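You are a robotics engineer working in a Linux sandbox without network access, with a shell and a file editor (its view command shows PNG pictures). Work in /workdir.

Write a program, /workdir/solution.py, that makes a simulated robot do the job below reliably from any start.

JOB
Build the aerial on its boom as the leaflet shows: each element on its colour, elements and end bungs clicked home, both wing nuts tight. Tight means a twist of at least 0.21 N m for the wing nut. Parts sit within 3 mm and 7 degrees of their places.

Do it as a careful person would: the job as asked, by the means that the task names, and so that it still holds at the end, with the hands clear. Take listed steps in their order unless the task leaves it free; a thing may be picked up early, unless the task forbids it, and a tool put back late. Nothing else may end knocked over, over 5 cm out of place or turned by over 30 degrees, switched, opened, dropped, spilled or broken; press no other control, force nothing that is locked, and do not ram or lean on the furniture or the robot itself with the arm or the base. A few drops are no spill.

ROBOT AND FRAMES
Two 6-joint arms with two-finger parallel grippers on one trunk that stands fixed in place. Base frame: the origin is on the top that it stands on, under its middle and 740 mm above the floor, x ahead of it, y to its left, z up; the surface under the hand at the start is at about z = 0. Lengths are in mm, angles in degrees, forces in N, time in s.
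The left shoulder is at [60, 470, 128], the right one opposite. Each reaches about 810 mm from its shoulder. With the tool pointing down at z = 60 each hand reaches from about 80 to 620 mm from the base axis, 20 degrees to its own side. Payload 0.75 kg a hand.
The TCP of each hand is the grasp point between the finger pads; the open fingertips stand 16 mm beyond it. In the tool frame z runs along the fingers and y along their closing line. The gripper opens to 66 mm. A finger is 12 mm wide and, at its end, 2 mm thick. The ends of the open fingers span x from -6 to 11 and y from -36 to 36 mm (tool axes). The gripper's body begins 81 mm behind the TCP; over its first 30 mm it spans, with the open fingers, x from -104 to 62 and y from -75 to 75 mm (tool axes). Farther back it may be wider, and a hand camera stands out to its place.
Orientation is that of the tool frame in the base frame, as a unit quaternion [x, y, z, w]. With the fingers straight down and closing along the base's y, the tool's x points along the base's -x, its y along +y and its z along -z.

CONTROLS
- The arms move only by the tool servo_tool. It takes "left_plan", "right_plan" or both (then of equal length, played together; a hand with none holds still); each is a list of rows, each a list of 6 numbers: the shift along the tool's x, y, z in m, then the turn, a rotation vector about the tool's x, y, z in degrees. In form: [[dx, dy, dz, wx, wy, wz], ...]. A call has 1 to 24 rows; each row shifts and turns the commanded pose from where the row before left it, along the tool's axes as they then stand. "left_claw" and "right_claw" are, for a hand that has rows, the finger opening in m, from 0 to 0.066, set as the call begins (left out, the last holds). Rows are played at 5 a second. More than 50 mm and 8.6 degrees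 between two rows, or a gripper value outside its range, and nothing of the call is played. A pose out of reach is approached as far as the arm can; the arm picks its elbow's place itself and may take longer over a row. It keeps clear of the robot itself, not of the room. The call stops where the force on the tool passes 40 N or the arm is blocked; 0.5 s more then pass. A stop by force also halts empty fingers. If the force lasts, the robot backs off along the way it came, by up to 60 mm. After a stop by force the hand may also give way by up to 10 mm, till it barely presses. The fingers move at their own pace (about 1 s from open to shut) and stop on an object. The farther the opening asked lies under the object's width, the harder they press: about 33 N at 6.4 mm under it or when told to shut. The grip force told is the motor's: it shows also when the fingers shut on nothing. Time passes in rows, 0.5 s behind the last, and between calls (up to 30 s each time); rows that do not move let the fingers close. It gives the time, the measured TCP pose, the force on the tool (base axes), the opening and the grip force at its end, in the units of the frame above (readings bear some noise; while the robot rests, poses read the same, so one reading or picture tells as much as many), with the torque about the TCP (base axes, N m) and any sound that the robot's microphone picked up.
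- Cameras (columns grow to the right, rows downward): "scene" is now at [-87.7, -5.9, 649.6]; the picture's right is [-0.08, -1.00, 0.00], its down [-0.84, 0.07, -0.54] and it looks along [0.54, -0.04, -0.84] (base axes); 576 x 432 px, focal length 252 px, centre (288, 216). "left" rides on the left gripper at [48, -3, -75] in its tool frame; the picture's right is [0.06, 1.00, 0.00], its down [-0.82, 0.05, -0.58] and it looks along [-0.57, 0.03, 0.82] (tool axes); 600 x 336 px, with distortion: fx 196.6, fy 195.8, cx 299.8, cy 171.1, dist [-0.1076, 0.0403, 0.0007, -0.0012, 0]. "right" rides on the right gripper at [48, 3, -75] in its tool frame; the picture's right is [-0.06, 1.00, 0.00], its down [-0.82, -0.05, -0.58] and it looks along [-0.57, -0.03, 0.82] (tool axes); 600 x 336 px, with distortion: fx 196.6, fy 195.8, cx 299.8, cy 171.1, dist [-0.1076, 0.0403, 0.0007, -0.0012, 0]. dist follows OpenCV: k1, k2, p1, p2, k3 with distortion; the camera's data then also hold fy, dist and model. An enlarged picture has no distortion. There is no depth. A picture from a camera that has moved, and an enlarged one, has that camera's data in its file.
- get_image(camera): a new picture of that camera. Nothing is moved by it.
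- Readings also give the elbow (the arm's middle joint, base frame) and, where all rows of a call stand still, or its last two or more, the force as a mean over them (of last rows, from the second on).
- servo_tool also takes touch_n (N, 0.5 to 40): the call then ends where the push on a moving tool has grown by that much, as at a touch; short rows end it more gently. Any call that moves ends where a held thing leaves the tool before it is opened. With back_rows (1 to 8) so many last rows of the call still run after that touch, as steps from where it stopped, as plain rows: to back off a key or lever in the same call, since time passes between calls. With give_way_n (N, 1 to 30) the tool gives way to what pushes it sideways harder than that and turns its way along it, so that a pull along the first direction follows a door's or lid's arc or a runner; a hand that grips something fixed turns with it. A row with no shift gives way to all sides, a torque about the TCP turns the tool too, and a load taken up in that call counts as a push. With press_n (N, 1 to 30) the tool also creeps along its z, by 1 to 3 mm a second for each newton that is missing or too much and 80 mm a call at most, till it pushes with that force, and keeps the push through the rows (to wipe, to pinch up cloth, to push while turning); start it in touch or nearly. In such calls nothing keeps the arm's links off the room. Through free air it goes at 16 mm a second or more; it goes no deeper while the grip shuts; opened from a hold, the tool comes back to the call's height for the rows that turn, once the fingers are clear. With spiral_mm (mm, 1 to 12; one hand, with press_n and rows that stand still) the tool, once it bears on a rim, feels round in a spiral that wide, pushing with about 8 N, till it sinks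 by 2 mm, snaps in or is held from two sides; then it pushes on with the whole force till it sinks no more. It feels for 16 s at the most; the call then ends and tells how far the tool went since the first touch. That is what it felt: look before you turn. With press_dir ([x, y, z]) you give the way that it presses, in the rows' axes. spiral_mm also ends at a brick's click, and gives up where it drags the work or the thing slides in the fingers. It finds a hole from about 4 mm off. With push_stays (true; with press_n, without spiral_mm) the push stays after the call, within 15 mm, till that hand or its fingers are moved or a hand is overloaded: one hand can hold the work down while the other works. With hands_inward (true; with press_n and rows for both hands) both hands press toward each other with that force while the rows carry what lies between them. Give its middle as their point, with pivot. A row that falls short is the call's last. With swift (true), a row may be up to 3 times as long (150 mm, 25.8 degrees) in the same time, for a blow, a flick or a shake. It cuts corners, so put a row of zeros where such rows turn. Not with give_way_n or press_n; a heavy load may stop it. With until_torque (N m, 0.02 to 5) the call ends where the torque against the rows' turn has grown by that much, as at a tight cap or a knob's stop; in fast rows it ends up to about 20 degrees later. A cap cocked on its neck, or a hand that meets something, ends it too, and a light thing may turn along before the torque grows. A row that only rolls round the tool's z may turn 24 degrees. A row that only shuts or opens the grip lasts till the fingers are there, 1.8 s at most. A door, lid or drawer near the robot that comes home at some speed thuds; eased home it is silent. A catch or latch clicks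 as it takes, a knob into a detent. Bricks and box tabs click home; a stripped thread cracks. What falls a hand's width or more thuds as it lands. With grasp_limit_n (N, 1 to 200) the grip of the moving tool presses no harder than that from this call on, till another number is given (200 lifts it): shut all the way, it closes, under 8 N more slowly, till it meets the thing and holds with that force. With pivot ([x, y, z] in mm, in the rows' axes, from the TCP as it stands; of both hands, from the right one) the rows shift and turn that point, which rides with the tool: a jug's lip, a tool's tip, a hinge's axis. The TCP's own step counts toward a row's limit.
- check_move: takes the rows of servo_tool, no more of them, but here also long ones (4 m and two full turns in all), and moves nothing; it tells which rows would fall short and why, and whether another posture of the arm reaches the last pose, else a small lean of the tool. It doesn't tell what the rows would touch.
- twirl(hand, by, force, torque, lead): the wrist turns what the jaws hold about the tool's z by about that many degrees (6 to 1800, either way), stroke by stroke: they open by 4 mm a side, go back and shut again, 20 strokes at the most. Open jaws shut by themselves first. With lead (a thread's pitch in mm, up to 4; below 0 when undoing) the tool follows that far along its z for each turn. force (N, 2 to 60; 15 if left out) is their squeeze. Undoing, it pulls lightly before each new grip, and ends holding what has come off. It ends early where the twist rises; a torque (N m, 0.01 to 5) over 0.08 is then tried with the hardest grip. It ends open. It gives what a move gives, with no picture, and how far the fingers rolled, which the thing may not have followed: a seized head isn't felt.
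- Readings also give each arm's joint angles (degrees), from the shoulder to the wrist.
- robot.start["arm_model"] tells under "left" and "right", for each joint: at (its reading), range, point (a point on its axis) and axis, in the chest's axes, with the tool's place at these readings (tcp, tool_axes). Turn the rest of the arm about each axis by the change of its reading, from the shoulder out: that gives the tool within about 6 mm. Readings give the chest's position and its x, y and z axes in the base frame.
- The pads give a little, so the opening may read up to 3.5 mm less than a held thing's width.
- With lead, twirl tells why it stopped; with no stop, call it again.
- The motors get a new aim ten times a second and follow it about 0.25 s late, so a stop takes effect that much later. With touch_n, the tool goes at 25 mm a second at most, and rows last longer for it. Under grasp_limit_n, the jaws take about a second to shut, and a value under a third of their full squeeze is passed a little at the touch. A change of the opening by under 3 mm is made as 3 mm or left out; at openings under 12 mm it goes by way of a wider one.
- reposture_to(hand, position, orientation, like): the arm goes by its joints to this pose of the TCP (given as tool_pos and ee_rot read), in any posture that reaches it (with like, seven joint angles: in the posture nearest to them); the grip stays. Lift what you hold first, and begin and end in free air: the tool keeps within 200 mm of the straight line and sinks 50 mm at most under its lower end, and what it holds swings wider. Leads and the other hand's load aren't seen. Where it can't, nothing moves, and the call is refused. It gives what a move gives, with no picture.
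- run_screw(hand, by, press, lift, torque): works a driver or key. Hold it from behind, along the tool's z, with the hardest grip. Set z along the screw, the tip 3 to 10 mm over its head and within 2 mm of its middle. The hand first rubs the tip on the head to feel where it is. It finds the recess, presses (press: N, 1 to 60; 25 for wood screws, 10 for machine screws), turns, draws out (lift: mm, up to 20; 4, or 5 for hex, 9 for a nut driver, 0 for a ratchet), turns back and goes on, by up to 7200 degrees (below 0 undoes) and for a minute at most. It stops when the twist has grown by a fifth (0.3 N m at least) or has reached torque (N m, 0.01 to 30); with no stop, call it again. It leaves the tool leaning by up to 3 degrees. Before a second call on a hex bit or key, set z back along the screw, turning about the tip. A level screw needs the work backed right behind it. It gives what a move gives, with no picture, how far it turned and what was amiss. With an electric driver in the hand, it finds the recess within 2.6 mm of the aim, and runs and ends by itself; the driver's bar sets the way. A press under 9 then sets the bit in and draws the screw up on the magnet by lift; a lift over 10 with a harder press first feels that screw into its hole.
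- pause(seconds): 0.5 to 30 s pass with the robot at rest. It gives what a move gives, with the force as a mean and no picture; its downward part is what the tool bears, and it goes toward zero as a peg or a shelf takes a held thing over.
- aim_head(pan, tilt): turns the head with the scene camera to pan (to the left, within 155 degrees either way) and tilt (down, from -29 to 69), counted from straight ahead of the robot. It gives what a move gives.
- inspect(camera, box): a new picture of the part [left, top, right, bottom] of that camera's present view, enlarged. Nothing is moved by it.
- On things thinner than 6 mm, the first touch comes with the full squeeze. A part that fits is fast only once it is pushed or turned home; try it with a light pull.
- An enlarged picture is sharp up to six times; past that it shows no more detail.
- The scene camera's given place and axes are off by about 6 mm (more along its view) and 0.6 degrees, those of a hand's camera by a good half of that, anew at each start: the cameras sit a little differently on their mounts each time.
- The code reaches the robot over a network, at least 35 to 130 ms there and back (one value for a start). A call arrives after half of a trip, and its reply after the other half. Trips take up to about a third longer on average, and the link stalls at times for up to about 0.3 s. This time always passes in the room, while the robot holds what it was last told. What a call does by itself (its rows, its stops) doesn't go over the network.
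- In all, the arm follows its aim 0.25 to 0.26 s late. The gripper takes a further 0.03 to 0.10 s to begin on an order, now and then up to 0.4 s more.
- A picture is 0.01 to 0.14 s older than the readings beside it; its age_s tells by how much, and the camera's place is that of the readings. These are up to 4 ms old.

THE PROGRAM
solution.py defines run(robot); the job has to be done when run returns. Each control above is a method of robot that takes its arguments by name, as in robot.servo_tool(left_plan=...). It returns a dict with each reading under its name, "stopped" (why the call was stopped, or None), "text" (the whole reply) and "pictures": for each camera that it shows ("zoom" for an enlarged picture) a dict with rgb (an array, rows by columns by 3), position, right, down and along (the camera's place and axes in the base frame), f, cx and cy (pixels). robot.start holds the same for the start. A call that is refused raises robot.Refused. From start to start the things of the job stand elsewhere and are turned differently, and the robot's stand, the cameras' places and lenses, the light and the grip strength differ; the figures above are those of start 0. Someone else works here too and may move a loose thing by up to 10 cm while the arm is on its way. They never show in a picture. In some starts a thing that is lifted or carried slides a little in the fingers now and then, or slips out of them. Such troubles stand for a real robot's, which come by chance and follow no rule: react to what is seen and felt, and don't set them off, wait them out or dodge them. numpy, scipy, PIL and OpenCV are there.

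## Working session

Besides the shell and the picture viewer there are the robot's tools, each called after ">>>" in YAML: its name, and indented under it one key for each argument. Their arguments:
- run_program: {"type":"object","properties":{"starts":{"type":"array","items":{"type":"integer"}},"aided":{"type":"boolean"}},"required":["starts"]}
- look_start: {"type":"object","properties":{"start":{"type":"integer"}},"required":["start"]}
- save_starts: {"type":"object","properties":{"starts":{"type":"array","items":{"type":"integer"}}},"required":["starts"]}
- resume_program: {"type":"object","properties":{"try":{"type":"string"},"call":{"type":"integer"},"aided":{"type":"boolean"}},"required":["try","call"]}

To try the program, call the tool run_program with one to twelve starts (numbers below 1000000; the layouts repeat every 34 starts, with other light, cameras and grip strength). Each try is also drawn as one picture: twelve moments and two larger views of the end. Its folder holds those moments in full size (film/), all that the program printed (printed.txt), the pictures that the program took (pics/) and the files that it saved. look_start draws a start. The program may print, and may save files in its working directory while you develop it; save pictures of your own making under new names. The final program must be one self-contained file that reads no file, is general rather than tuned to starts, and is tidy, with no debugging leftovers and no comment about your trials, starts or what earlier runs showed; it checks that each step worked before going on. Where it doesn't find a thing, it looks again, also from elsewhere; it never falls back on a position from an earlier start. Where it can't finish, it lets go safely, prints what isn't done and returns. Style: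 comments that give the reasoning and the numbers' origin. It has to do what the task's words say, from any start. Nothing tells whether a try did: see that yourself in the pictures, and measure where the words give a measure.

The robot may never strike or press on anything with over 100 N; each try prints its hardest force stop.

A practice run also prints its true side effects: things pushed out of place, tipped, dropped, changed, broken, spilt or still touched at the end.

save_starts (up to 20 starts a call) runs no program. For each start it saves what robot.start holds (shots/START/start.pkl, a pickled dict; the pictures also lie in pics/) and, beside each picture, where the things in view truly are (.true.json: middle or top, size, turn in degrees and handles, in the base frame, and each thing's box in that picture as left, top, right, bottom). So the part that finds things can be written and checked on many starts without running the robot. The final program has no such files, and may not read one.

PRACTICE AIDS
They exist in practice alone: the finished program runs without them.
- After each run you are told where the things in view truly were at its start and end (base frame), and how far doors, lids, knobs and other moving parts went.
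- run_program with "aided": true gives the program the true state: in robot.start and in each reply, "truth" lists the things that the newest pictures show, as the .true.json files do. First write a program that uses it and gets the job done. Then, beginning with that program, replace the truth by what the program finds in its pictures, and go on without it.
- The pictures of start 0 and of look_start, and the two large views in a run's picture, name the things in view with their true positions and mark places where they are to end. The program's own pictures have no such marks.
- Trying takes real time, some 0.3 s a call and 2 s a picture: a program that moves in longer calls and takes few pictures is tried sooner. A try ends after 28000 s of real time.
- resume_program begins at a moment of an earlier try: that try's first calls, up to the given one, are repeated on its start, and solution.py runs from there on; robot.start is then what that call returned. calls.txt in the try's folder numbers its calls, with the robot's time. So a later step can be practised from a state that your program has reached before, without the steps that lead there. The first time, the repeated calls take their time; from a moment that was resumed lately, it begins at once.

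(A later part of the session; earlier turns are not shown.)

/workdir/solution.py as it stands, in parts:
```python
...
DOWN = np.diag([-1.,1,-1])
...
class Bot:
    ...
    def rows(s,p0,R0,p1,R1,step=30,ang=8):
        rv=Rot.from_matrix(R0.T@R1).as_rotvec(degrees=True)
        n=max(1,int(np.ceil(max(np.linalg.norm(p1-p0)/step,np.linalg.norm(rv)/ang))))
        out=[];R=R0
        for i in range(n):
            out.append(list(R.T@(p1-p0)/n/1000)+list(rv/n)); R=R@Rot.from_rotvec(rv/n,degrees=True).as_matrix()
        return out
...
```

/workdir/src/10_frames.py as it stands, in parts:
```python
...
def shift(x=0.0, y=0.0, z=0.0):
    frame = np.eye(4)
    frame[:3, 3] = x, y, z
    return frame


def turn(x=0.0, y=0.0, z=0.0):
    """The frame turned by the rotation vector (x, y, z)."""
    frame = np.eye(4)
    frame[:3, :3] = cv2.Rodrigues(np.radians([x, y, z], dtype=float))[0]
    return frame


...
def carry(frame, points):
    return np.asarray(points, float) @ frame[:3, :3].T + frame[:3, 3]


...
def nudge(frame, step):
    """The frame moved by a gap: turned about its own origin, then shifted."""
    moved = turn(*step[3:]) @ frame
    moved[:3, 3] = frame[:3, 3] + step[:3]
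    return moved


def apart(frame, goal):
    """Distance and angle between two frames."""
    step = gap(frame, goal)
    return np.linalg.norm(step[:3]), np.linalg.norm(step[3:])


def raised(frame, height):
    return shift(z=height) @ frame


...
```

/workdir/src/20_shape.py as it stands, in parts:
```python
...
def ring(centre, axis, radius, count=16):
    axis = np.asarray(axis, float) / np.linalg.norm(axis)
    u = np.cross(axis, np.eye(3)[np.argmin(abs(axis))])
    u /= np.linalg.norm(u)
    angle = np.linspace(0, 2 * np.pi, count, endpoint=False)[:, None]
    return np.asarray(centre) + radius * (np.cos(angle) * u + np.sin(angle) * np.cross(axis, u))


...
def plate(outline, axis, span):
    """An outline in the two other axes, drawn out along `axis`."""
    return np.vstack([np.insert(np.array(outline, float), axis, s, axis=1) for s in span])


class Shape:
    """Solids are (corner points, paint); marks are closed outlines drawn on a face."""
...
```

View /workdir/pics/a.png

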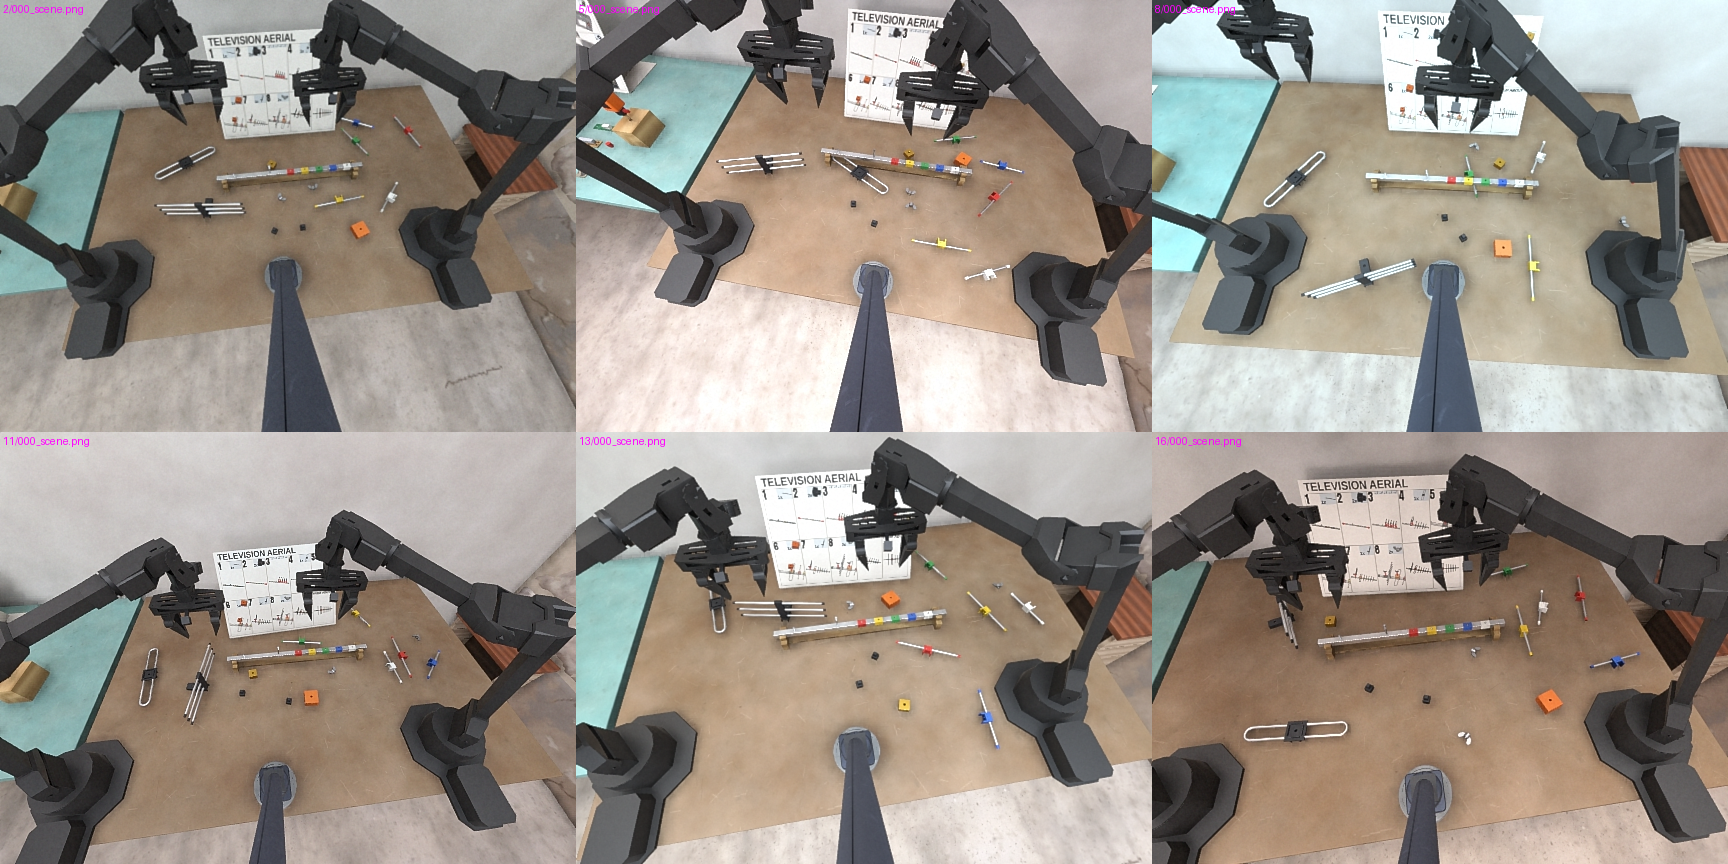

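```bash
cd /workdir && cat > src/30_parts.py <<'EOF'


# ---------------------------------------------------------------------------------------------
# The parts, measured from close pictures. Each has its origin under its hole (or its middle),
# z up and x along the boom, as it sits when the aerial is built.
# ---------------------------------------------------------------------------------------------

SIDES = (1, -1)
UP = (0, 0, 1)
ELEMENT_LENGTHS = {"red": 176, "yellow": 164, "green": 152, "blue": 140, "white": 128}

# The boom's origin is on the table under its middle; x points to the white band.
BOOM_END, BOOM_TOP, BOOM_AXIS = 240.0, 45.0, 37.5
BANDS = {colour: -1.2 + 47.3 * k for k, colour in enumerate(ELEMENT_LENGTHS)}
LONG_STUD, SHORT_STUD = (-69.6, 83.0), (-182.7, 59.5)         # x, and the height of the tip


def element_shape(colour):
    half = ELEMENT_LENGTHS[colour] / 2
    solids = [(box(18, 22, (13.5, 24), 1.0), colour), (box(18, 22, (9, 13.5), 0.3), colour),
              (rod((0, 8 - half, 18.6), (0, half - 8, 18.6), 3), "rod")]
    for s in SIDES:
        leg = [(s * 11, 0), (s * 11, 9), (s * 8, 9), (s * 8, 2), (s * 9.5, 0)]
        solids += [(plate(leg, 0, (-9, 9)), colour),
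                   (rod((0, s * (half - 8), 18.6), (0, s * half, 18.6), 3.2), colour)]
    return Shape(solids, [(ring((0, 0, 9), UP, 3.1), (0, 0, -1))])


def nut_shape():
    wing = np.array([(6, 2.45), (12, 5), (16.5, 13.1), (14.5, 18.1), (9.4, 17.6), (4.8, 9)])
    solids = [(rod((0, 0, 0), (0, 0, 9.1), 6.8, 24), "steel")]
    solids += [(plate(wing * (s, 1), 1, (-1.7, 1.7)), "steel") for s in SIDES]
    return Shape(solids, [(ring((0, 0, 0), UP, 3.9), (0, 0, -1))])


def bung_shape():
    """Unlike the others, this has its origin under its head, with the spigot along z."""
    spigot = np.vstack([box(9.7, 9.7, (14, 22.2)), box(7.8, 7.8, (24.1, 24.2))[1::2]])
    return Shape([(box(17, 17, (0, 14), 1.5), "black"), (spigot, "black")])


def drilled_shape(width, height, paint):
    return Shape([(box(width, width, (0, height)), paint)], [(ring((0, 0, height), UP, 3.3), UP)])


def dipole_shape():
    solids = [(box(44, 44, (9, 13.5), 0.5), "black")]
    bend = np.radians(np.linspace(0, 180, 7))
    for s in SIDES:
        rib = (s * 14.2, s * 15.7)
        solids += [(box(44, (s * 8.3, s * 10.3), (0, 9)), "black"),
                   (box(24, rib, (13.5, 18)), "black"), (box(rib, 24, (13.5, 18)), "black"),
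                   (rod((s * 14.1, -97.5, 10.4), (s * 14.1, 97.5, 10.4), 3), "rod")]
        arc = np.c_[14.1 * np.cos(bend), s * (97.5 + 14.1 * np.sin(bend)), np.full(7, 10.4)]
        solids += [(rod(a, b, 3, 12), "rod") for a, b in zip(arc, arc[1:])]
    return Shape(solids, [(ring((0, 0, 13.5), UP, 3.3), UP)])


def reflector_shape():
    solids = [(box((-18, 50), 22, (7, 11.3)), "black"),
              (box((36.5, 46.5), 22, (11.3, 84), 1.0), "black")]
    solids += [(box((-18, 50), (s * 8, s * 11), (0, 7)), "black") for s in SIDES]
    for z in (22, 50, 78):
        solids.append((rod((41.5, -118, z), (41.5, 118, z), 3), "rod"))
        solids += [(rod((41.5, s * 118, z), (41.5, s * 125, z), 3.2), "black") for s in SIDES]
    return Shape(solids, [(ring((0, 0, 11.3), UP, 3.3), UP)])


def boom_shape():
    solids = [(box(2 * BOOM_END, 15, (30, BOOM_TOP), 0.4), "steel")]
    solids += [(rod((x, 0, BOOM_TOP), (x, 0, tip), 2.5), "steel")
               for x, tip in (LONG_STUD, SHORT_STUD)]
    for colour, x in BANDS.items():
        peg = np.vstack([rod((x, 0, BOOM_TOP), (x, 0, 47), 2.1), ring((x, 0, 49.4), UP, 1.3)])
        solids += [(box((x - 11.7, x + 11.7), 15.2, (29.9, 45.1)), colour), (peg, "steel")]
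    mouth = 5.4 * np.array([(-1, -1), (1, -1), (1, 1), (-1, 1)]) + (0, BOOM_AXIS)
    return Shape(solids, [(plate(mouth, 0, (s * BOOM_END,)), (s, 0, 0)) for s in SIDES])


def cradle_shape():
    solids = [(box(450, 23.5, (0, 9.5), 1.0), "wood")]
    for s in SIDES:
        solids.append((box((s * 208, s * 224), 60, (0, 30), 1.0), "wood"))
        solids += [(box((s * 208, s * 224), (k * 9, k * 18), (30, 41.8)), "wood") for k in SIDES]
    return Shape(solids)


def finger_solids(opening):
    """In the tool's frame: wedges whose tips, 10 mm wide, stand 16.5 mm beyond the TCP."""
    def section(side, z, xs, ys):
        return [(x, side * (opening / 2 + y), z) for x in xs for y in ys]
    return [(section(s, 16.5, (-2.6, 7.3), (0.1, 2)) + section(s, -53.4, (-27, 21), (6.9, 33.8)),
             "black") for s in SIDES]


def hand_shape(opening):
    """The whole gripper, for keeping clear: fingers, their roots, rail, camera, housing, wrist."""
    housing = [(-36, -112), (-82, -88), (-100, -97), (-106, -122), (-72, -142), (-36, -135)]
    roots = [box((-31, 33), (s * (opening / 2 + 4), s * (opening / 2 + 34)), (-81, -48), 6)
             for s in SIDES]
    body = [box((-37, 34), 152, (-128, -81)), plate(housing, 1, (-25, 25)),
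            plate([(34, -84), (55, -72), (65, -84), (55, -99), (34, -94)], 1, (-18, 18)),
            box((-40, 55), 84, (-235, -128))]
    return Shape(finger_solids(opening) + [(points, "black") for points in roots + body])
EOF
cat > src/50_arm.py <<'EOF'


# ---------------------------------------------------------------------------------------------
# An arm: its kinematics, and moves that allow for the friction in its joints
# ---------------------------------------------------------------------------------------------

# Links from robot.start["arm_model"]; the upper arm is cranked by 59.55 mm at the elbow.
UPPER_ARM, FOREARM, WRIST_TO_TCP = np.array([59.55, 0, 300]), 300.0, 199.7
# Joint ranges from the same model. The wrist's pitch is kept over 15, clear of its singularity.
JOINT_LOW = np.array([-175, -104, 2, -175, 15, -175])
JOINT_HIGH = np.array([175, 70, 178, 175, 126, 175])
# A joint trails its aim by about this much before it moves, in degrees. These are four fifths
# of what was measured: too little only costs another step, too much would make it hunt.
DEAD_BAND = np.array([0.13, 0.75, 0.28, 0.15, 0.2, 0.2])


def forward(shoulder, joints):
    """The frames of the six joints, from the shoulder out, and then that of the tool."""
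    frames = [shift(*shoulder) @ turn(z=joints[0])]
    frames.append(frames[-1] @ turn(y=joints[1]))
    frames.append(frames[-1] @ shift(*UPPER_ARM) @ turn(y=joints[2]))
    frames.append(frames[-1] @ shift(z=FOREARM) @ turn(z=joints[3]))
    frames.append(frames[-1] @ turn(y=joints[4]))
    frames.append(frames[-1] @ turn(z=joints[5]))
    return frames + [frames[-1] @ shift(z=WRIST_TO_TCP)]


def backward(shoulder, poses):
    """Joint angles, elbow up, for one tool pose or an array of them; NaN out of reach."""
    x, y, z = np.moveaxis(poses[..., :3, 3] - WRIST_TO_TCP * poses[..., :3, 2] - shoulder, -1, 0)
    upper, crank = np.linalg.norm(UPPER_ARM), np.arctan2(UPPER_ARM[0], UPPER_ARM[2])
    cosine = (x * x + y * y + z * z - upper ** 2 - FOREARM ** 2) / (2 * upper * FOREARM)
    bend = np.arccos(np.where(abs(cosine) < 1, cosine, np.nan))
    swing = np.arctan2(y, x)
    lean = (np.arctan2(np.hypot(x, y), z)
            - np.arctan2(FOREARM * np.sin(bend), upper + FOREARM * np.cos(bend)))
    # The tool's axes as the forearm sees them give the wrist's three angles.
    ahead, left, up = np.moveaxis(poses[..., :3, :3], -2, 0)
    c, s, cp, sp = (f(a)[..., None] for a in (swing, lean + bend) for f in (np.cos, np.sin))
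    ahead, left = c * ahead + s * left, c * left - s * ahead
    ahead, up = cp * ahead - sp * up, sp * ahead + cp * up
    return np.degrees(np.stack([swing, lean - crank, bend + crank,
                                np.arctan2(left[..., 2], ahead[..., 2]),
                                np.arccos(np.clip(up[..., 2], -1, 1)),
                                np.arctan2(up[..., 1], -up[..., 0])], -1))


def row_between(start, end):
    step = gap(np.eye(4), inv(start) @ end)
    return [float(v) for v in np.r_[step[:3] / 1000, step[3:]]]


class Arm:
    def __init__(self, robot, side):
        self.robot, self.side = robot, side
        self.shoulder = np.array([60, 470 if side == "left" else -470, 128.1])
        self.note(robot.start)

    def note(self, reply):
        self.reply = reply
        self.read = shift(*reply[self.side + "_tool_pos"])
        self.read[:3, :3] = Rotation.from_quat(reply[self.side + "_ee_rot"]).as_matrix()
        self.opening = reply[self.side + "_gripper_width"]
        return reply

    @property
    def joints(self):
        return backward(self.shoulder, self.read)

    def tool_at(self, joints):
        return forward(self.shoulder, joints)[-1]

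    def play(self, rows, opening=None, **options):
        """Plays any number of rows; gives why it was stopped, or None."""
        if opening is not None:
            options[self.side + "_claw"] = float(opening) / 1000
        for k in range(0, len(rows), 24):
            options[self.side + "_plan"] = rows[k:k + 24]
            if self.note(self.robot.servo_tool(**options))["stopped"]:
                return self.reply["stopped"]
        return None

    def follow(self, path, **options):
        """Runs through joint angles, each aim set ahead of its joint by the dead band.

        The last row takes that lead away again, or the arm would creep on while it rests."""
        joints, lead, aims = self.joints, np.zeros(6), [self.joints]
        for onward in path:
            lead = np.clip(lead + (onward - joints) / 0.15, -1, 1)
            joints = onward
            aims.append(joints + lead * DEAD_BAND)
        poses = [self.tool_at(aim) for aim in aims + [aims[-1], aims[-1], joints]]
        return self.play([row_between(a, b) for a, b in zip(poses, poses[1:])], **options)

    def line(self, start, goal, stride=28.0):
        """Joint angles along a straight line; a row may hold 50 mm and 8.6 degrees in all."""
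        step, (distance, angle) = gap(start, goal), apart(start, goal)
        count = int(max(distance / stride, angle / 5)) + 1
        return [backward(self.shoulder, nudge(start, step * (k + 1) / count)) for k in range(count)]

    def sweep(self, start, goal):
        """Joint angles that change evenly, which keeps the wrist within its range."""
        count = int(np.abs(goal - start) @ (0.35, 0.4, 0.35, 0.2, 0.2, 0.2)) + 1
        return list(np.linspace(start, goal, count + 1)[1:])
EOF
cat > tools/build.sh <<'EOF'
#!/bin/bash
# build.sh [extra files...]: concatenates src (and the extra files) into solution.py
cd /workdir && cat src/*.py "$@" > solution.py && python3 -m py_compile solution.py && wc -l solution.py
EOF
chmod +x tools/build.sh
cat > exp/e7.py <<'EOF'

import pickle
np.set_printoptions(precision=2, suppress=True, linewidth=200)
def run(robot):
    a=Arm(robot,'right'); rng=np.random.default_rng(0); L=[]
    for base in (shift(378,-100,150)@DOWN, shift(250,-300,150)@turn(z=70)@DOWN, shift(300,-200,150)@turn(z=30)@DOWN@turn(y=45)):
        a.follow(a.sweep(a.joints,backward(a.shoulder,base))); print('long',gap(base,a.read))
        for k in range(8):
            goal=nudge(base,np.r_[rng.normal(0,4,2),25*(k%2),rng.normal(0,1,3)])
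            for i in range(5):
                q=a.joints
                a.follow(a.line(a.read,goal,10)); print(k,i,gap(goal,a.read),'  want',backward(a.shoulder,goal)-q,'got',a.joints-q)
                L.append((backward(a.shoulder,goal),q,a.joints))
            a.note(robot.pause(seconds=3)); print('   rest',gap(goal,a.read))
    pickle.dump(L,open('fric.pkl','wb'))
EOF
tools/build.sh exp/e7.py && python3 - <<'EOF'
exec(open('/workdir/tools/dev.py').read())
q=np.array([20,10,80,30,70,-100.]); T=forward((60,470,128.1),q)[-1]; print(backward(np.array((60,470,128.1)),T), backward(np.array((60,470,128.1)),np.array([T,T])).shape)
EOF
```

```text
561 solution.py
[  20.   10.   80.   30.   70. -100.] (2, 6)
```

>>> run_program:
  starts: [1]
  aided: true

```text
start 1: the program ran to its end; ended at 292 s after 151 calls; force stops 0; side effects: none; picture: runs/011_start1/film.png
truly, at the start (base frame, mm): loop dipole middle [275.0, 403.0, 9.0], turned 96.0 degrees; brass matching block middle [514.0, 45.0, 9.0], turned 49.0 degrees; orange rain cover middle [295.0, 19.0, 11.0], turned 17.0 degrees; three-rod reflector middle [376.0, 294.0, 42.0], turned 90.0 degrees; red element middle [320.0, -521.0, 9.0], turned -48.0 degrees; yellow element middle [463.0, -284.0, 9.0], turned 83.0 degrees; green element middle [431.0, -28.0, 9.0], turned 3.0 degrees; blue element middle [109.0, -229.0, 9.0], turned 14.0 degrees; white element middle [161.0, -27.0, 9.0], turned -113.0 degrees; wing nut middle [367.0, -382.0, 7.0], turned 75.0 degrees; wing nut middle [459.0, -346.0, 7.0], turned 144.0 degrees; black end bung middle [315.0, 187.0, 12.0], turned -113.0 degrees; black end bung middle [237.0, 70.0, 12.0], turned -109.0 degrees; aerial boom middle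 [378.0, -10.0, 56.0], turned -90.0 degrees; leaflet middle [676.0, -3.0, 133.0], turned -92.0 degrees
truly, at the end (base frame, mm): loop dipole middle [275.0, 403.0, 9.0], turned 96.0 degrees; brass matching block middle [514.0, 45.0, 9.0], turned 49.0 degrees; orange rain cover middle [295.0, 19.0, 11.0], turned 17.0 degrees; three-rod reflector middle [376.0, 294.0, 42.0], turned 90.0 degrees; red element middle [320.0, -521.0, 9.0], turned -48.0 degrees; yellow element middle [463.0, -284.0, 9.0], turned 83.0 degrees; green element middle [431.0, -28.0, 9.0], turned 3.0 degrees; blue element middle [109.0, -229.0, 9.0], turned 14.0 degrees; white element middle [161.0, -27.0, 9.0], turned -113.0 degrees; wing nut middle [367.0, -382.0, 7.0], turned 75.0 degrees; wing nut middle [459.0, -346.0, 7.0], turned 144.0 degrees; black end bung middle [315.0, 187.0, 12.0], turned -113.0 degrees; black end bung middle [237.0, 70.0, 12.0], turned -109.0 degrees; aerial boom middle [378.0, -10.0, 56.0], turned -90.0 degrees; leaflet middle [676.0, -3.0, 133.0], turned -92.0 degrees
4 2 [-0.31  0.74  0.    0.09  0.08  0.17]   want [-0.1  -0.07  0.11 -0.06 -0.01  0.06] got [-0.01  0.01 -0.01 -0.01  0.05 -0.03]
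4 3 [ 0.09 -0.26 -0.2  -0.15  0.08 -0.14]   want [-0.1  -0.08  0.13 -0.05 -0.06  0.1 ] got [-0.15 -0.01  0.11 -0.02  0.03  0.23]
4 4 [ 0.19  0.24 -1.6   0.05 -0.09 -0.06]   want [ 0.05 -0.07  0.01 -0.03 -0.08 -0.14] got [ 0.05 -0.    0.16 -0.05 -0.4  -0.13]
   rest [-0.01  0.04 -1.7   0.02  0.01 -0.07]
5 0 [-0.68  0.05 -4.   -0.49  0.31 -0.11]   want [-0.04 -4.08  0.98  0.26  1.61  0.84] got [ 0.03 -3.7   1.37  0.25  1.37  1.03]
5 1 [-0.08 -0.85  0.5  -0.14  0.46  0.25]   want [-0.07 -0.38 -0.39  0.    0.23 -0.19] got [-0.13 -0.24 -0.51 -0.    0.69 -0.51]
5 2 [ 0.72  0.25 -0.1  -0.02 -0.2  -0.23]   want [ 0.06 -0.14  0.12  0.01 -0.45  0.31] got [ 0.01 -0.1  -0.01  0.   -0.54  0.54]
5 3 [ 0.62  0.25  0.    0.2  -0.14  0.04]   want [ 0.05 -0.04  0.13  0.    0.08 -0.22] got [ 0.02 -0.05  0.04 -0.02 -0.05 -0.35]
5 4 [ 0.52  0.15  0.1   0.1  -0.16  0.08]   want [0.03 0.01 0.08 0.03 0.13 0.12] got [ 0.04  0.   -0.01 -0.08  0.05  0.03]
   rest [ 0.12 -0.05  0.6   0.1  -0.16  0.08]
6 0 [-1.07  0.16  3.8   0.18 -0.33 -0.23]   want [-0.23  3.49  0.4   0.53 -1.3  -1.09] got [-0.16  2.92  0.44  0.7  -1.2  -0.71]
6 1 [ 0.13 -0.24  0.    0.04  0.05  0.29]   want [-0.06  0.57 -0.04 -0.17 -0.1  -0.39] got [-0.03  0.6  -0.07 -0.32 -0.04 -0.69]
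6 2 [-0.47  0.26  0.2   0.17  0.24  0.12]   want [-0.03 -0.02  0.03  0.15 -0.06  0.3 ] got [-0.02 -0.01  0.02  0.31  0.02  0.12]
6 3 [ 0.43  0.46 -0.5  -0.09 -0.3  -0.26]   want [-0.01 -0.01  0.   -0.16 -0.08  0.18] got [-0.    0.01 -0.04 -0.19 -0.27  0.52]
6 4 [ 0.03  0.06 -0.1   0.06  0.05  0.04]   want [-0.01 -0.02  0.04  0.03  0.19 -0.34] got [-0.02  0.    0.03  0.06  0.19 -0.42]
   rest [ 0.13 -0.04  0.    0.06  0.05  0.04]
7 0 [-0.17 -0.28 -6.7  -0.15  0.1  -0.12]   want [ 0.36 -0.3  -4.29  1.36  4.46  0.79] got [ 0.33 -0.05 -3.33  1.24  3.43  0.64]
7 1 [-0.07 -0.28 -6.5  -0.15  0.1  -0.12]   want [ 0.03 -0.25 -0.96  0.12  1.02  0.15] got [-0.01  0.01 -0.05 -0.    0.05  0.  ]
7 2 [-0.07  0.02 -5.9  -0.02  0.02 -0.15]   want [ 0.04 -0.25 -0.9   0.12  0.98  0.15] got [ 0.   -0.07 -0.06  0.07 -0.02  0.03]
7 3 [-0.27 -0.08 -4.    0.25 -0.17 -0.24]   want [ 0.04 -0.19 -0.84  0.05  1.    0.12] got [-0.04 -0.33  0.04  0.1  -0.05  0.05]
7 4 [-1.17 -0.68  1.2   0.76 -0.66 -0.27]   want [ 0.07  0.14 -0.88 -0.05  1.04  0.07] got [ 0.01 -0.85  0.1   0.06  0.03  0.05]
   rest [-1.47 -1.28  1.5   0.76 -0.66 -0.27]
```

```bash
cd /workdir && cut -c1-170 runs/011_start1/printed.txt | head -110
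```

```text
long [ 0.7   0.    1.5   0.   -0.11  0.  ]
0 0 [ 0.6   0.73 -4.5  -0.07  0.35 -0.04]   want [-0.26 -0.37  0.89  0.59 -0.86  0.23] got [-0.35  0.14  0.93  0.81 -1.12  0.16]
0 1 [-1.   -1.17 -2.9  -0.52  0.36  0.08]   want [ 0.09 -0.51 -0.04 -0.23  0.26  0.07] got [ 0.12 -0.31  0.2  -0.3   0.46  0.03]
0 2 [ 0.4   0.53 -1.8  -0.07  0.01  0.08]   want [-0.03 -0.19 -0.24  0.08 -0.2   0.04] got [-0.01  0.03 -0.26  0.04 -0.34 -0.01]
0 3 [ 0.2   0.23 -1.4  -0.07  0.01  0.08]   want [-0.02 -0.22  0.02  0.04  0.15  0.06] got [-0.01 -0.09  0.06  0.    0.02 -0.01]
0 4 [-0.7  -0.17  0.5   0.05  0.13 -0.27]   want [-0.02 -0.14 -0.05  0.04  0.13  0.06] got [-0.02 -0.24  0.03  0.16  0.2   0.32]
   rest [-0.9  -0.17  0.7   0.05  0.13 -0.27]
1 0 [-0.75 -1.42  4.6   0.08 -0.21  0.12]   want [ 0.51  0.54 -5.52 -0.56  4.17  1.02] got [ 0.52  0.02 -5.55 -0.67  4.52  0.9 ]
1 1 [ 0.05  0.08  3.    0.31 -0.33 -0.22]   want [-0.    0.52  0.03  0.11 -0.35  0.12] got [ 0.02  0.18  0.02  0.05 -0.45  0.37]
1 2 [-0.75  0.08  2.6   0.31  0.01  0.01]   want [-0.02  0.34  0.01  0.05  0.1  -0.25] got [-0.04  0.06 -0.02  0.27  0.18 -0.26]
1 3 [ 0.95  0.28 -2.9  -0.15 -0.1   0.  ]   want [ 0.01  0.28  0.03 -0.21 -0.09  0.02] got [ 0.02  0.51  0.21 -0.38 -0.44  0.02]
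1 4 [-0.45  0.08 -2.   -0.26  0.13  0.  ]   want [-0.01 -0.23 -0.18  0.17  0.36  0.  ] got [ 0.07 -0.06 -0.08  0.1   0.37  0.07]
   rest [-0.35  0.28 -1.5  -0.14  0.25  0.01]
2 0 [ 0.09 -0.47  3.9   0.26 -0.13  0.1 ]   want [ 0.65  0.71  3.36 -1.8  -1.49  0.7 ] got [ 0.58  0.36  3.17 -1.73 -1.24  0.52]
2 1 [ 1.09  0.33 -1.7   0.03 -0.24 -0.01]   want [ 0.07  0.34  0.19 -0.07 -0.25  0.18] got [ 0.06  0.44  0.35 -0.23 -0.68  0.21]
2 2 [-0.61  0.83 -0.1   0.15  0.1   0.1 ]   want [ 0.01 -0.1  -0.16  0.16  0.44 -0.03] got [ 0.05 -0.08 -0.18  0.34  0.39 -0.09]
2 3 [-0.31  0.53 -0.3   0.03  0.11  0.1 ]   want [-0.05 -0.02  0.02 -0.17  0.05  0.06] got [-0.02  0.07 -0.07 -0.07  0.09 -0.02]
2 4 [-0.41 -0.17 -0.2  -0.19  0.1  -0.13]   want [-0.03 -0.08  0.08 -0.1  -0.04  0.08] got [ 0.01  0.01 -0.02 -0.14  0.2   0.25]
   rest [-0.11 -0.57 -0.3  -0.31 -0.01 -0.13]
3 0 [ 0.13 -1.22 -6.8  -0.72  0.5  -0.12]   want [-0.9  -1.62 -2.23  1.94  2.45 -3.39] got [-0.97 -1.11 -1.75  1.85  2.34 -3.33]
3 1 [ 0.23  0.88  0.   -0.03  0.16  0.22]   want [ 0.07 -0.51 -0.47  0.09  0.12 -0.06] got [ 0.07 -0.21 -0.96  0.19  0.43 -0.27]
3 2 [ 1.03  0.48  1.    0.32 -0.29 -0.13]   want [-0.   -0.3   0.49 -0.1  -0.31  0.21] got [-0.05 -0.41  0.47 -0.12 -0.62  0.29]
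3 3 [-0.27 -0.72 -0.3  -0.14  0.05 -0.01]   want [ 0.05  0.11  0.01  0.02  0.31 -0.08] got [ 0.04  0.05  0.17 -0.04  0.35 -0.07]
3 4 [ 0.23 -0.12  2.7   0.09 -0.07 -0.01]   want [ 0.01  0.06 -0.15  0.06 -0.04 -0.  ] got [-0.03 -0.01 -0.56  0.06  0.32 -0.02]
   rest [-0.17  0.28  3.3   0.2  -0.18 -0.01]
4 0 [-0.39 -1.07  4.2   0.55 -0.23  0.13]   want [ 0.44  2.22  1.78 -0.26 -3.51  0.57] got [ 0.32  1.46  2.22 -0.09 -3.76  0.32]
4 1 [-0.59  0.23  0.3  -0.14 -0.24 -0.21]   want [ 0.12  0.76 -0.44 -0.18  0.25  0.25] got [ 0.3   0.67 -0.35 -0.44  0.2   0.66]
4 2 [ 0.21  1.33  0.5   0.09 -0.01  0.13]   want [-0.18  0.09 -0.09  0.27  0.05 -0.4 ] got [-0.12  0.29 -0.52  0.32  0.2  -0.48]
4 3 [ 0.21  0.63 -0.7   0.09 -0.01  0.01]   want [-0.06 -0.2   0.43 -0.05 -0.15  0.07] got [-0.05 -0.11  0.41  0.   -0.3   0.06]
4 4 [ 0.41 -0.07 -1.4  -0.14  0.11  0.01]   want [-0.01 -0.09  0.02 -0.05  0.15  0.01] got [-0.04  0.12 -0.06 -0.06  0.19 -0.04]
   rest [ 0.11 -0.27 -1.8  -0.14  0.11  0.01]
5 0 [-0.38 -0.53 -6.4  -0.91  0.8  -0.23]   want [-0.37 -1.88 -2.03 -0.77  3.41  0.3 ] got [-0.39 -1.04 -2.18 -0.76  3.92  0.5 ]
5 1 [-0.38 -0.33  1.1   0.35 -0.11  0.24]   want [ 0.01 -0.85  0.15 -0.02 -0.51 -0.21] got [-0.04 -1.25  0.58  0.12 -0.89 -0.49]
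5 2 [-0.08 -0.63  2.7   0.24 -0.23 -0.1 ]   want [ 0.05  0.4  -0.43 -0.14  0.38  0.28] got [ 0.02  0.01 -0.32 -0.16  0.33  0.35]
5 3 [ 0.12 -0.73  3.3   0.23 -0.23  0.13]   want [ 0.03  0.39 -0.11  0.02  0.05 -0.07] got [-0.03  0.01 -0.14 -0.    0.12 -0.26]
5 4 [ 0.42 -0.23  0.8   0.01 -0.12 -0.22]   want [ 0.06  0.37  0.03  0.02 -0.07  0.19] got [ 0.04  0.34 -0.07 -0.06 -0.02  0.38]
   rest [ 0.62  0.37  1.4   0.01 -0.23 -0.22]
6 0 [-0.86  1.54 -2.    0.27  0.15  0.01]   want [ 0.   -0.12  5.24  1.43 -4.89 -0.21] got [ 0.08 -0.04  5.49  1.72 -5.34 -0.17]
6 1 [ 0.04 -1.26 -1.1  -0.53 -0.08  0.13]   want [-0.08 -0.08 -0.25 -0.29  0.45 -0.04] got [-0.01 -0.   -0.17 -0.7   0.63 -0.07]
6 2 [-0.96  0.54 -0.6   0.04  0.26  0.01]   want [-0.07 -0.08 -0.08  0.41 -0.18  0.04] got [-0.03 -0.01 -0.08  0.64 -0.12  0.04]
6 3 [-0.16  0.24 -0.3  -0.07  0.03  0.01]   want [-0.03 -0.07 -0.01 -0.23 -0.06 -0.  ] got [ 0.01  0.01 -0.08 -0.25  0.    0.02]
6 4 [ 0.64  1.14 -0.1   0.16 -0.2   0.01]   want [-0.04 -0.08  0.07  0.02 -0.07 -0.03] got [ 0.01  0.01 -0.06 -0.02 -0.27  0.01]
   rest [ 0.74  0.94  0.1   0.16 -0.2   0.01]
7 0 [-0.62 -1.88  1.9   0.13  0.25  0.11]   want [-0.73  0.42 -5.45  0.24  5.42 -1.96] got [-0.93  0.05 -5.2   0.5   5.62 -2.26]
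7 1 [ 1.28  0.02  3.1   0.25 -0.44 -0.35]   want [ 0.2   0.37 -0.25 -0.27 -0.2   0.3 ] got [ 0.16  0.2  -0.55 -0.43 -0.19  0.6 ]
7 2 [ 0.68  0.72 -1.3  -0.1   0.13  0.23]   want [ 0.04  0.18  0.31  0.16 -0.01 -0.3 ] got [ 0.03  0.55 -0.05  0.19  0.14 -0.54]
7 3 [ 0.38 -0.28 -3.9  -0.45  0.13 -0.23]   want [ 0.02 -0.37  0.36 -0.03 -0.15  0.24] got [ 0.04 -0.03  0.54 -0.23 -0.26  0.49]
7 4 [ 0.18  0.42 -3.5  -0.22  0.24  0.11]   want [-0.02 -0.35 -0.18  0.2   0.11 -0.25] got [-0.02  0.02 -0.11  0.24 -0.   -0.36]
   rest [ 0.08  0.32 -3.2  -0.22  0.13  0.11]
long [-0.4   0.7   4.1   1.   -0.42  0.05]
0 0 [-0.86 -0.76  1.2   0.07 -0.21 -0.06]   want [ 0.76  0.7   0.21  1.1  -0.25  0.24] got [ 0.84  0.27  0.34  1.01 -0.17  0.4 ]
0 1 [-0.46 -0.56 -0.4  -0.03  0.14  0.11]   want [-0.07  0.43 -0.14  0.09 -0.09 -0.16] got [-0.15  0.4  -0.03  0.17 -0.03 -0.36]
0 2 [ 0.44  0.24 -0.3   0.1  -0.05  0.1 ]   want [ 0.08  0.03 -0.11 -0.07 -0.05  0.2 ] got [ 0.02  0.07 -0.09 -0.03 -0.22  0.02]
0 3 [-0.76 -0.36 -0.2  -0.19  0.17 -0.46]   want [ 0.06 -0.04 -0.02 -0.05  0.17  0.18] got [ 0.14 -0.02 -0.   -0.08  0.37  0.74]
0 4 [ 0.64  0.94  0.1   0.23 -0.24  0.03]   want [-0.08 -0.02 -0.02  0.03 -0.2  -0.56] got [-0.03 -0.03 -0.03  0.05 -0.51 -0.55]
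   rest [ 0.64  1.04  0.3   0.23 -0.24  0.03]
1 0 [-0.64 -1.03 -2.7  -0.13  0.18  0.04]   want [-1.55 -0.37 -4.5   1.11  5.64 -2.63] got [-1.65 -0.34 -4.    1.13  5.34 -2.79]
1 1 [-0.34 -0.83  0.   -0.04  0.24  0.04]   want [ 0.09 -0.03 -0.5  -0.02  0.3   0.16] got [-0.1  -0.04 -0.49  0.11  0.52 -0.09]
1 2 [ 0.66  0.57 -0.2  -0.12 -0.24  0.04]   want [ 0.19  0.01 -0.02 -0.13 -0.22  0.25] got [ 0.38  0.12 -0.08 -0.38 -0.37  0.44]
1 3 [-0.74 -0.13  0.3  -0.2   0.27  0.05]   want [-0.19 -0.11  0.06  0.25  0.15 -0.19] got [-0.12 -0.02 -0.07  0.27  0.53 -0.16]
1 4 [ 0.66  1.17  0.9   0.14 -0.19  0.03]   want [-0.06 -0.09  0.14 -0.03 -0.38 -0.03] got [ 0.05 -0.04 -0.09 -0.05 -0.45  0.06]
   rest [ 0.76  1.27  1.1   0.3  -0.22  0.03]
2 0 [ 1.57  0.73  1.5   0.09 -0.18 -0.06]   want [-0.5   0.47  4.67 -2.35 -4.4   2.55] got [-0.57  0.58  4.28 -2.4  -4.31  2.56]
2 1 [-0.53 -0.27 -0.3   0.02  0.33  0.  ]   want [ 0.06 -0.11  0.4   0.05 -0.09 -0.01] got [-0.08 -0.04  0.4   0.29  0.08 -0.22]
2 2 [ 0.37  0.53 -0.5  -0.01 -0.24 -0.06]   want [ 0.15 -0.07 -0.   -0.23 -0.17  0.21] got [ 0.31 -0.04  0.07 -0.4  -0.45  0.48]
2 3 [ 0.17 -0.27 -0.5  -0.01  0.17  0.1 ]   want [-0.17 -0.03 -0.07  0.17  0.28 -0.27] got [-0.31  0.09 -0.07  0.27  0.31 -0.55]
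2 4 [-0.33 -0.17  0.2  -0.01 -0.24  0.1 ]   want [ 0.15 -0.11 -0.   -0.1  -0.03  0.28] got [ 0.3  -0.32  0.14 -0.27 -0.14  0.37]
   rest [-0.43 -0.17  0.1  -0.01 -0.24  0.1 ]
3 0 [-0.88 -1.62 -0.1  -0.2   0.28 -0.12]   want [ 1.48 -1.33 -3.73 -0.57  3.39  1.08] got [ 1.31 -1.43 -3.62 -0.53  3.73  1.02]
3 1 [-0.78  0.38  0.3  -0.   -0.01 -0.02]   want [ 0.17  0.11 -0.11 -0.04 -0.34  0.06] got [ 0.36  0.03 -0.1  -0.05 -0.27  0.27]
3 2 [ 0.42 -0.32  0.6   0.13 -0.2  -0.11]   want [-0.19  0.08 -0.01  0.01 -0.07 -0.21] got [-0.28 -0.08  0.02 -0.02 -0.16 -0.18]
3 3 [ 0.32  0.08 -0.5  -0.07  0.09  0.14]   want [ 0.09  0.16 -0.02  0.04  0.1  -0.03] got [ 0.05  0.31 -0.06  0.05  0.09 -0.22]
3 4 [ 0.62  0.38 -0.3   0.19  0.12  0.05]   want [ 0.04 -0.15  0.03 -0.01  0.01  0.18] got [-0.16 -0.02 -0.02  0.22 -0.1  -0.11]
   rest [ 0.52  0.28 -0.4   0.16 -0.04  0.05]
4 0 [ 0.75  0.88  0.7   0.12 -0.16 -0.12]   want [-1.5  -0.31  5.1   1.25 -4.81 -2.78] got [-1.44 -0.26  4.93  1.23 -4.89 -2.6 ]
4 1 [-0.25 -0.32 -0.8  -0.11 -0.04  0.13]   want [-0.06 -0.05  0.18  0.02  0.07 -0.18] got [ 0.01 -0.06  0.34 -0.09 -0.04 -0.22]
4 2 [-0.95 -0.12 -0.3  -0.14  0.21 -0.02]   want [-0.07  0.01 -0.16  0.11  0.12  0.04] got [ 0.03  0.04 -0.14  0.14  0.31  0.16]
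4 3 [-0.45 -0.52 -0.1   0.01  0.19 -0.02]   want [-0.1  -0.03 -0.03 -0.03 -0.19 -0.12] got [-0.23 -0.07  0.02  0.11 -0.07 -0.26]
4 4 [-0.25 -0.22  0.    0.01  0.19 -0.02]   want [ 0.13  0.04 -0.05 -0.14 -0.12  0.14] got [ 0.02  0.06 -0.07 -0.    0.01  0.02]
   rest [ 0.15 -0.02  0.5   0.08  0.09  0.04]
5 0 [-0.27 -0.63  0.3  -0.09 -0.19  0.03]   want [ 1.58  1.1  -5.77  0.24  5.71  4.21] got [ 1.67  0.92 -5.67  0.04  5.71  4.31]
5 1 [-0.07  0.07 -0.1   0.03  0.03 -0.07]   want [-0.09  0.18 -0.1   0.2  -0.   -0.1 ] got [-0.1   0.19 -0.08  0.25 -0.02 -0.06]
5 2 [ 0.23  0.07  0.2  -0.19 -0.25 -0.07]   want [ 0.02 -0.   -0.02 -0.05  0.02 -0.04] got [ 0.23 -0.01 -0.05 -0.37 -0.01  0.3 ]
5 3 [-0.27  0.77  0.7   0.22  0.16 -0.07]   want [-0.22  0.01  0.04  0.32  0.02 -0.35] got [-0.26  0.02 -0.11  0.6   0.13 -0.38]
5 4 [ 0.73  0.97  0.6   0.06 -0.22 -0.07]   want [ 0.05 -0.02  0.14 -0.28 -0.1   0.03] got [ 0.17  0.05 -0.03 -0.38 -0.21  0.24]
   rest [ 0.73  1.07  0.6   0.06 -0.22 -0.07]
6 0 [ 0.39 -0.33  1.6  -0.13 -0.04  0.36]   want [-0.11  0.33  4.74 -0.96 -5.54 -4.05] got [-0.14  0.29  4.45 -1.08 -5.15 -4.4 ]
6 1 [ 0.39  0.37  0.1   0.28 -0.01 -0.12]   want [ 0.03  0.03  0.29  0.12 -0.39  0.35] got [-0.13 -0.    0.31  0.33 -0.56  0.25]
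6 2 [ 0.39 -0.13 -0.3   0.   -0.22 -0.12]   want [ 0.15  0.04 -0.02 -0.21  0.18  0.09] got [ 0.19 -0.02  0.09 -0.36 -0.04  0.29]
6 3 [-0.31  0.37 -0.2   0.21  0.07  0.36]   want [-0.03  0.05 -0.11  0.15  0.22 -0.19] got [-0.09  0.01 -0.03  0.38  0.1  -0.68]
6 4 [-0.21 -0.53 -0.2  -0.22 -0.1  -0.47]   want [ 0.06  0.04 -0.08 -0.23  0.12  0.49] got [ 0.19  0.   -0.01 -0.48  0.16  1.15]
   rest [-0.51 -0.63 -0.3  -0.29 -0.   -0.47]
7 0 [-0.72 -1.45 -3.5  -0.26  0.56  0.44]   want [-0.54 -2.27 -3.02  0.63  5.66 -1.29] got [-0.82 -2.02 -2.55  0.81  5.54 -2.05]
7 1 [ 0.68  0.55  0.9  -0.27 -0.01 -0.07]   want [ 0.29 -0.25 -0.47 -0.18  0.12  0.76] got [ 0.44  0.01 -0.86 -0.4   0.42  1.03]
7 2 [ 1.48  1.45  1.7   0.35 -0.27 -0.08]   want [-0.15 -0.25  0.39  0.21 -0.31 -0.27] got [-0.2  -0.21  0.02  0.29 -0.42 -0.25]
7 3 [-0.82 -0.25 -1.4   0.01  0.2  -0.07]   want [ 0.04 -0.05  0.37 -0.08  0.11 -0.02] got [ 0.01 -0.06  0.64  0.06 -0.02 -0.  ]
7 4 [-1.42 -0.85 -0.6  -0.22  0.31 -0.14]   want [ 0.03  0.01 -0.28 -0.14  0.13 -0.02] got [ 0.06 -0.03 -0.13 -0.1   0.4   0.15]
   rest [-1.32 -0.55 -0.1  -0.15  0.22  0.02]
long [ 0.7  -1.3   1.5   0.14 -0.17  0.19]
0 0 [ 1.35  1.63 -3.2  -0.1   0.09 -0.22]   want [-0.23 -0.5   0.88  0.05 -0.96  1.49] got [-0.25  0.15  0.47  0.19 -1.1   1.68]
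0 1 [ 0.05 -0.67 -3.   -0.7   0.47  0.1 ]   want [ 0.02 -0.65  0.41 -0.13  0.14 -0.19] got [ 0.05 -0.07  0.38 -0.33  0.41 -0.17]
0 2 [-0.25  0.13 -0.9  -0.12  0.09  0.03]   want [-0.02 -0.57  0.02  0.2  -0.27 -0.02] got [ 0.02 -0.46  0.07  0.18 -0.29  0.  ]
0 3 [-0.15  0.03 -0.1  -0.01  0.11 -0.01]   want [-0.05 -0.12 -0.05  0.01  0.02 -0.02] got [-0.05 -0.07 -0.05  0.08  0.08 -0.02]
0 4 [-0.15 -0.07  0.    0.12  0.04 -0.04]   want [ 0.01 -0.04  0.01 -0.07 -0.05  0.  ] got [-0.03 -0.11  0.11  0.02 -0.14 -0.04]
   rest [-0.15 -0.07  0.7   0.15 -0.11 -0.06]
1 0 [-0.22 -0.92 -1.4  -0.37 -0.08 -0.33]   want [ 0.69  0.04 -4.96 -0.16  4.61 -2.05] got [ 0.63 -0.02 -4.54 -0.25  4.39 -1.72]
1 1 [ 0.18  0.48  1.1   0.52 -0.01  0.34]   want [ 0.05  0.06 -0.42  0.09  0.22 -0.34] got [ 0.06 -0.06 -0.56  0.15  0.19 -0.81]
1 2 [-0.02  0.78  1.2   0.08 -0.33 -0.34]   want [-0.01  0.12  0.14 -0.05  0.04  0.47] got [ 0.01 -0.03  0.01  0.09 -0.05  0.93]
1 3 [ 0.18  0.48  1.3   0.34 -0.22  0.05]   want [-0.02  0.15  0.13 -0.14  0.09 -0.46] got [-0.01 -0.02  0.01 -0.1   0.01 -0.54]
1 4 [ 0.38  0.38  1.2   0.27 -0.24  0.2 ]   want [-0.01  0.17  0.13 -0.04  0.08  0.08] got [ 0.03  0.05 -0.06 -0.14  0.06 -0.12]
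```

```bash
cd /workdir && sed -i 's/DEAD_BAND = np.array(\[0.13, 0.75, 0.28, 0.15, 0.2, 0.2\])/DEAD_BAND = np.array([0.1, 0.7, 0.25, 0.1, 0.13, 0.12])/' src/50_arm.py && cat > exp/e8.py <<'EOF'

import pickle
np.set_printoptions(precision=2, suppress=True, linewidth=200)
def run(robot):
    rng=np.random.default_rng(0); L=[]
    tr={t['name']:t for t in (robot.start['truth']['things'] if isinstance(robot.start['truth'],dict) else robot.start['truth'])}
    B=tr['aerial boom']; boom=shift(*B['centre'][:2])@turn(z=B['yaw'])
    arms=[Arm(robot,s) for s in ('left','right')]
    def go(a,T): a.follow(a.sweep(a.joints,backward(a.shoulder,T)))
    def park(a): go(a,shift(240,a.shoulder[1],330)@DOWN)
    def snap(a,tag,box):
        z=robot.inspect(camera=a.side,box=box)['pictures']['zoom']; L.append((tag,a.side,z,a.read,a.opening,a.reply[a.side+'_wrist_force']))
    for a in arms: a.note(robot.pause(seconds=.5)); park(a)
    for a in arms:
        a.note(robot.pause(seconds=.5))
        go(a,shift(250,a.shoulder[1]*.5,200)@DOWN)
        for w in (20,40,66):
            a.play([[0.]*6]*6,opening=w); snap(a,'finger',[150,84,450,252])
        n=0
        while n<36:
            x=rng.uniform(-230,230); P=carry(boom,(x,0,45))
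            R=turn(z=rng.uniform(-180,180))@DOWN@turn(y=rng.choice([0,0,40,-40]))
            T=shift(*P)@R@shift(-rng.uniform(10,25),0,-rng.uniform(65,90))
            q=backward(a.shoulder,T)
            if not (np.all(q>JOINT_LOW+8) and np.all(q<JOINT_HIGH-8) and q[2]>25): continue
            c=carry(T,hand_shape(66).corners)
            if c[:,2].min()<88 or c[:,0].max()>B['centre'][0]+170: continue
            up=raised(T,40); qu=backward(a.shoulder,up)
            if not (np.all(qu>JOINT_LOW+3) and np.all(qu<JOINT_HIGH-3)): continue
            go(a,up); go(a,T); snap(a,'boom',[130,10,470,200])
            if n%3==0:
                for sg in (1,-1):
                    a.follow(a.sweep(a.joints,q+sg*np.array([2,1,-2,2,2,3]))+a.sweep(q+sg*np.array([2,1,-2,2,2,3]),q)); snap(a,'back%+d'%sg,[130,10,470,200])
            go(a,up); n+=1
        park(a)
    pickle.dump((L,boom,{k:v for k,v in robot.start.items() if k!='text'}),open('log.pkl','wb'))
EOF
tools/build.sh exp/e8.py; for i in 15 17 19 6; do python3 -c "
import json,glob
d=json.load(open(glob.glob('/workdir/shots/$i/pics/000_scene.true.json')[0]))
print($i,[(t['name'],t['centre'],t['yaw'],t['tilt']) for t in d['things']])"; done
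```

```text
582 solution.py
15 [('loop dipole', [366.0, 396.0, 9.0], 109.0, 0), ('brass matching block', [145.0, -63.0, 9.0], -114.0, 0), ('orange rain cover', [205.0, -12.0, 11.0], 37.0, 0), ('three-rod reflector', [432.0, 260.0, 42.0], 92.0, 0), ('red element', [44.0, -206.0, 9.0], -107.0, 90), ('yellow element', [344.0, -287.0, 9.0], 178.0, 90), ('green element', [394.0, -257.0, 9.0], 179.0, 90), ('blue element', [217.0, -264.0, 9.0], -147.0, 90), ('white element', [230.0, -422.0, 9.0], -132.0, 90), ('wing nut', [457.0, -347.0, 7.0], -137.0, 90), ('wing nut', [445.0, -410.0, 7.0], 158.0, 90), ('black end bung', [95.0, -67.0, 12.0], -127.0, 180), ('black end bung', [208.0, 110.0, 12.0], -117.0, 180), ('aerial boom', [278.0, -60.0, 56.0], -90.0, 0), ('leaflet', [535.0, -45.0, 133.0], -89.0, 0)]
17 [('loop dipole', [337.0, 283.0, 9.0], 91.0, 0), ('brass matching block', [178.0, -251.0, 9.0], -174.0, 0), ('orange rain cover', [172.0, -322.0, 11.0], 95.0, 0), ('three-rod reflector', [299.0, 116.0, 42.0], -4.0, 0), ('red element', [353.0, -502.0, 9.0], 83.0, 90), ('yellow element', [457.0, -407.0, 9.0], -75.0, 90), ('green element', [502.0, -148.0, 9.0], 172.0, 90), ('blue element', [349.0, -637.0, 9.0], -27.0, 90), ('white element', [449.0, -210.0, 9.0], -3.0, 90), ('wing nut', [163.0, -103.0, 7.0], -45.0, 90), ('wing nut', [310.0, -216.0, 7.0], 102.0, 90), ('black end bung', [273.0, -94.0, 12.0], -111.0, 180), ('black end bung', [206.0, -49.0, 12.0], -95.0, 180), ('aerial boom', [378.0, -110.0, 56.0], -90.0, 0), ('leaflet', [680.0, -120.0, 133.0], -90.0, 0)]
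19 [('loop dipole', [464.0, 400.0, 9.0], 64.0, 0), ('brass matching block', [253.0, -204.0, 9.0], 33.0, 0), ('orange rain cover', [307.0, 139.0, 11.0], -49.0, 0), ('three-rod reflector', [291.0, 240.0, 42.0], 87.0, 0), ('red element', [376.0, -643.0, 9.0], 6.0, 90), ('yellow element', [382.0, -389.0, 9.0], 64.0, 90), ('green element', [332.0, -478.0, 9.0], -98.0, 90), ('blue element', [531.0, -588.0, 9.0], -165.0, 90), ('white element', [205.0, -473.0, 9.0], 15.0, 90), ('wing nut', [437.0, -275.0, 7.0], -111.0, 90), ('wing nut', [120.0, -277.0, 7.0], -94.0, 90), ('black end bung', [315.0, 29.0, 12.0], -74.0, 180), ('black end bung', [259.0, -69.0, 12.0], -64.0, 180), ('aerial boom', [378.0, -110.0, 56.0], -90.0, 0), ('leaflet', [623.0, -141.0, 133.0], -100.0, 0)]
6 [('loop dipole', [236.0, 354.0, 9.0], -63.0, 0), ('brass matching block', [526.0, -126.0, 9.0], 141.0, 0), ('orange rain cover', [289.0, -228.0, 11.0], 48.0, 0), ('three-rod reflector', [396.0, 195.0, 42.0], -90.0, 0), ('red element', [265.0, -451.0, 9.0], -100.0, 90), ('yellow element', [548.0, -354.0, 9.0], -91.0, 90), ('green element', [479.0, -274.0, 9.0], -118.0, 90), ('blue element', [502.0, -614.0, 9.0], 169.0, 90), ('white element', [162.0, -266.0, 9.0], 16.0, 90), ('wing nut', [267.0, -333.0, 7.0], 107.0, 90), ('wing nut', [472.0, -192.0, 7.0], -116.0, 90), ('black end bung', [162.0, -80.0, 12.0], -129.0, 180), ('black end bung', [311.0, -79.0, 12.0], -120.0, 180), ('aerial boom', [378.0, -110.0, 56.0], -90.0, 0), ('leaflet', [669.0, -62.0, 133.0], -89.0, 0)]
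```

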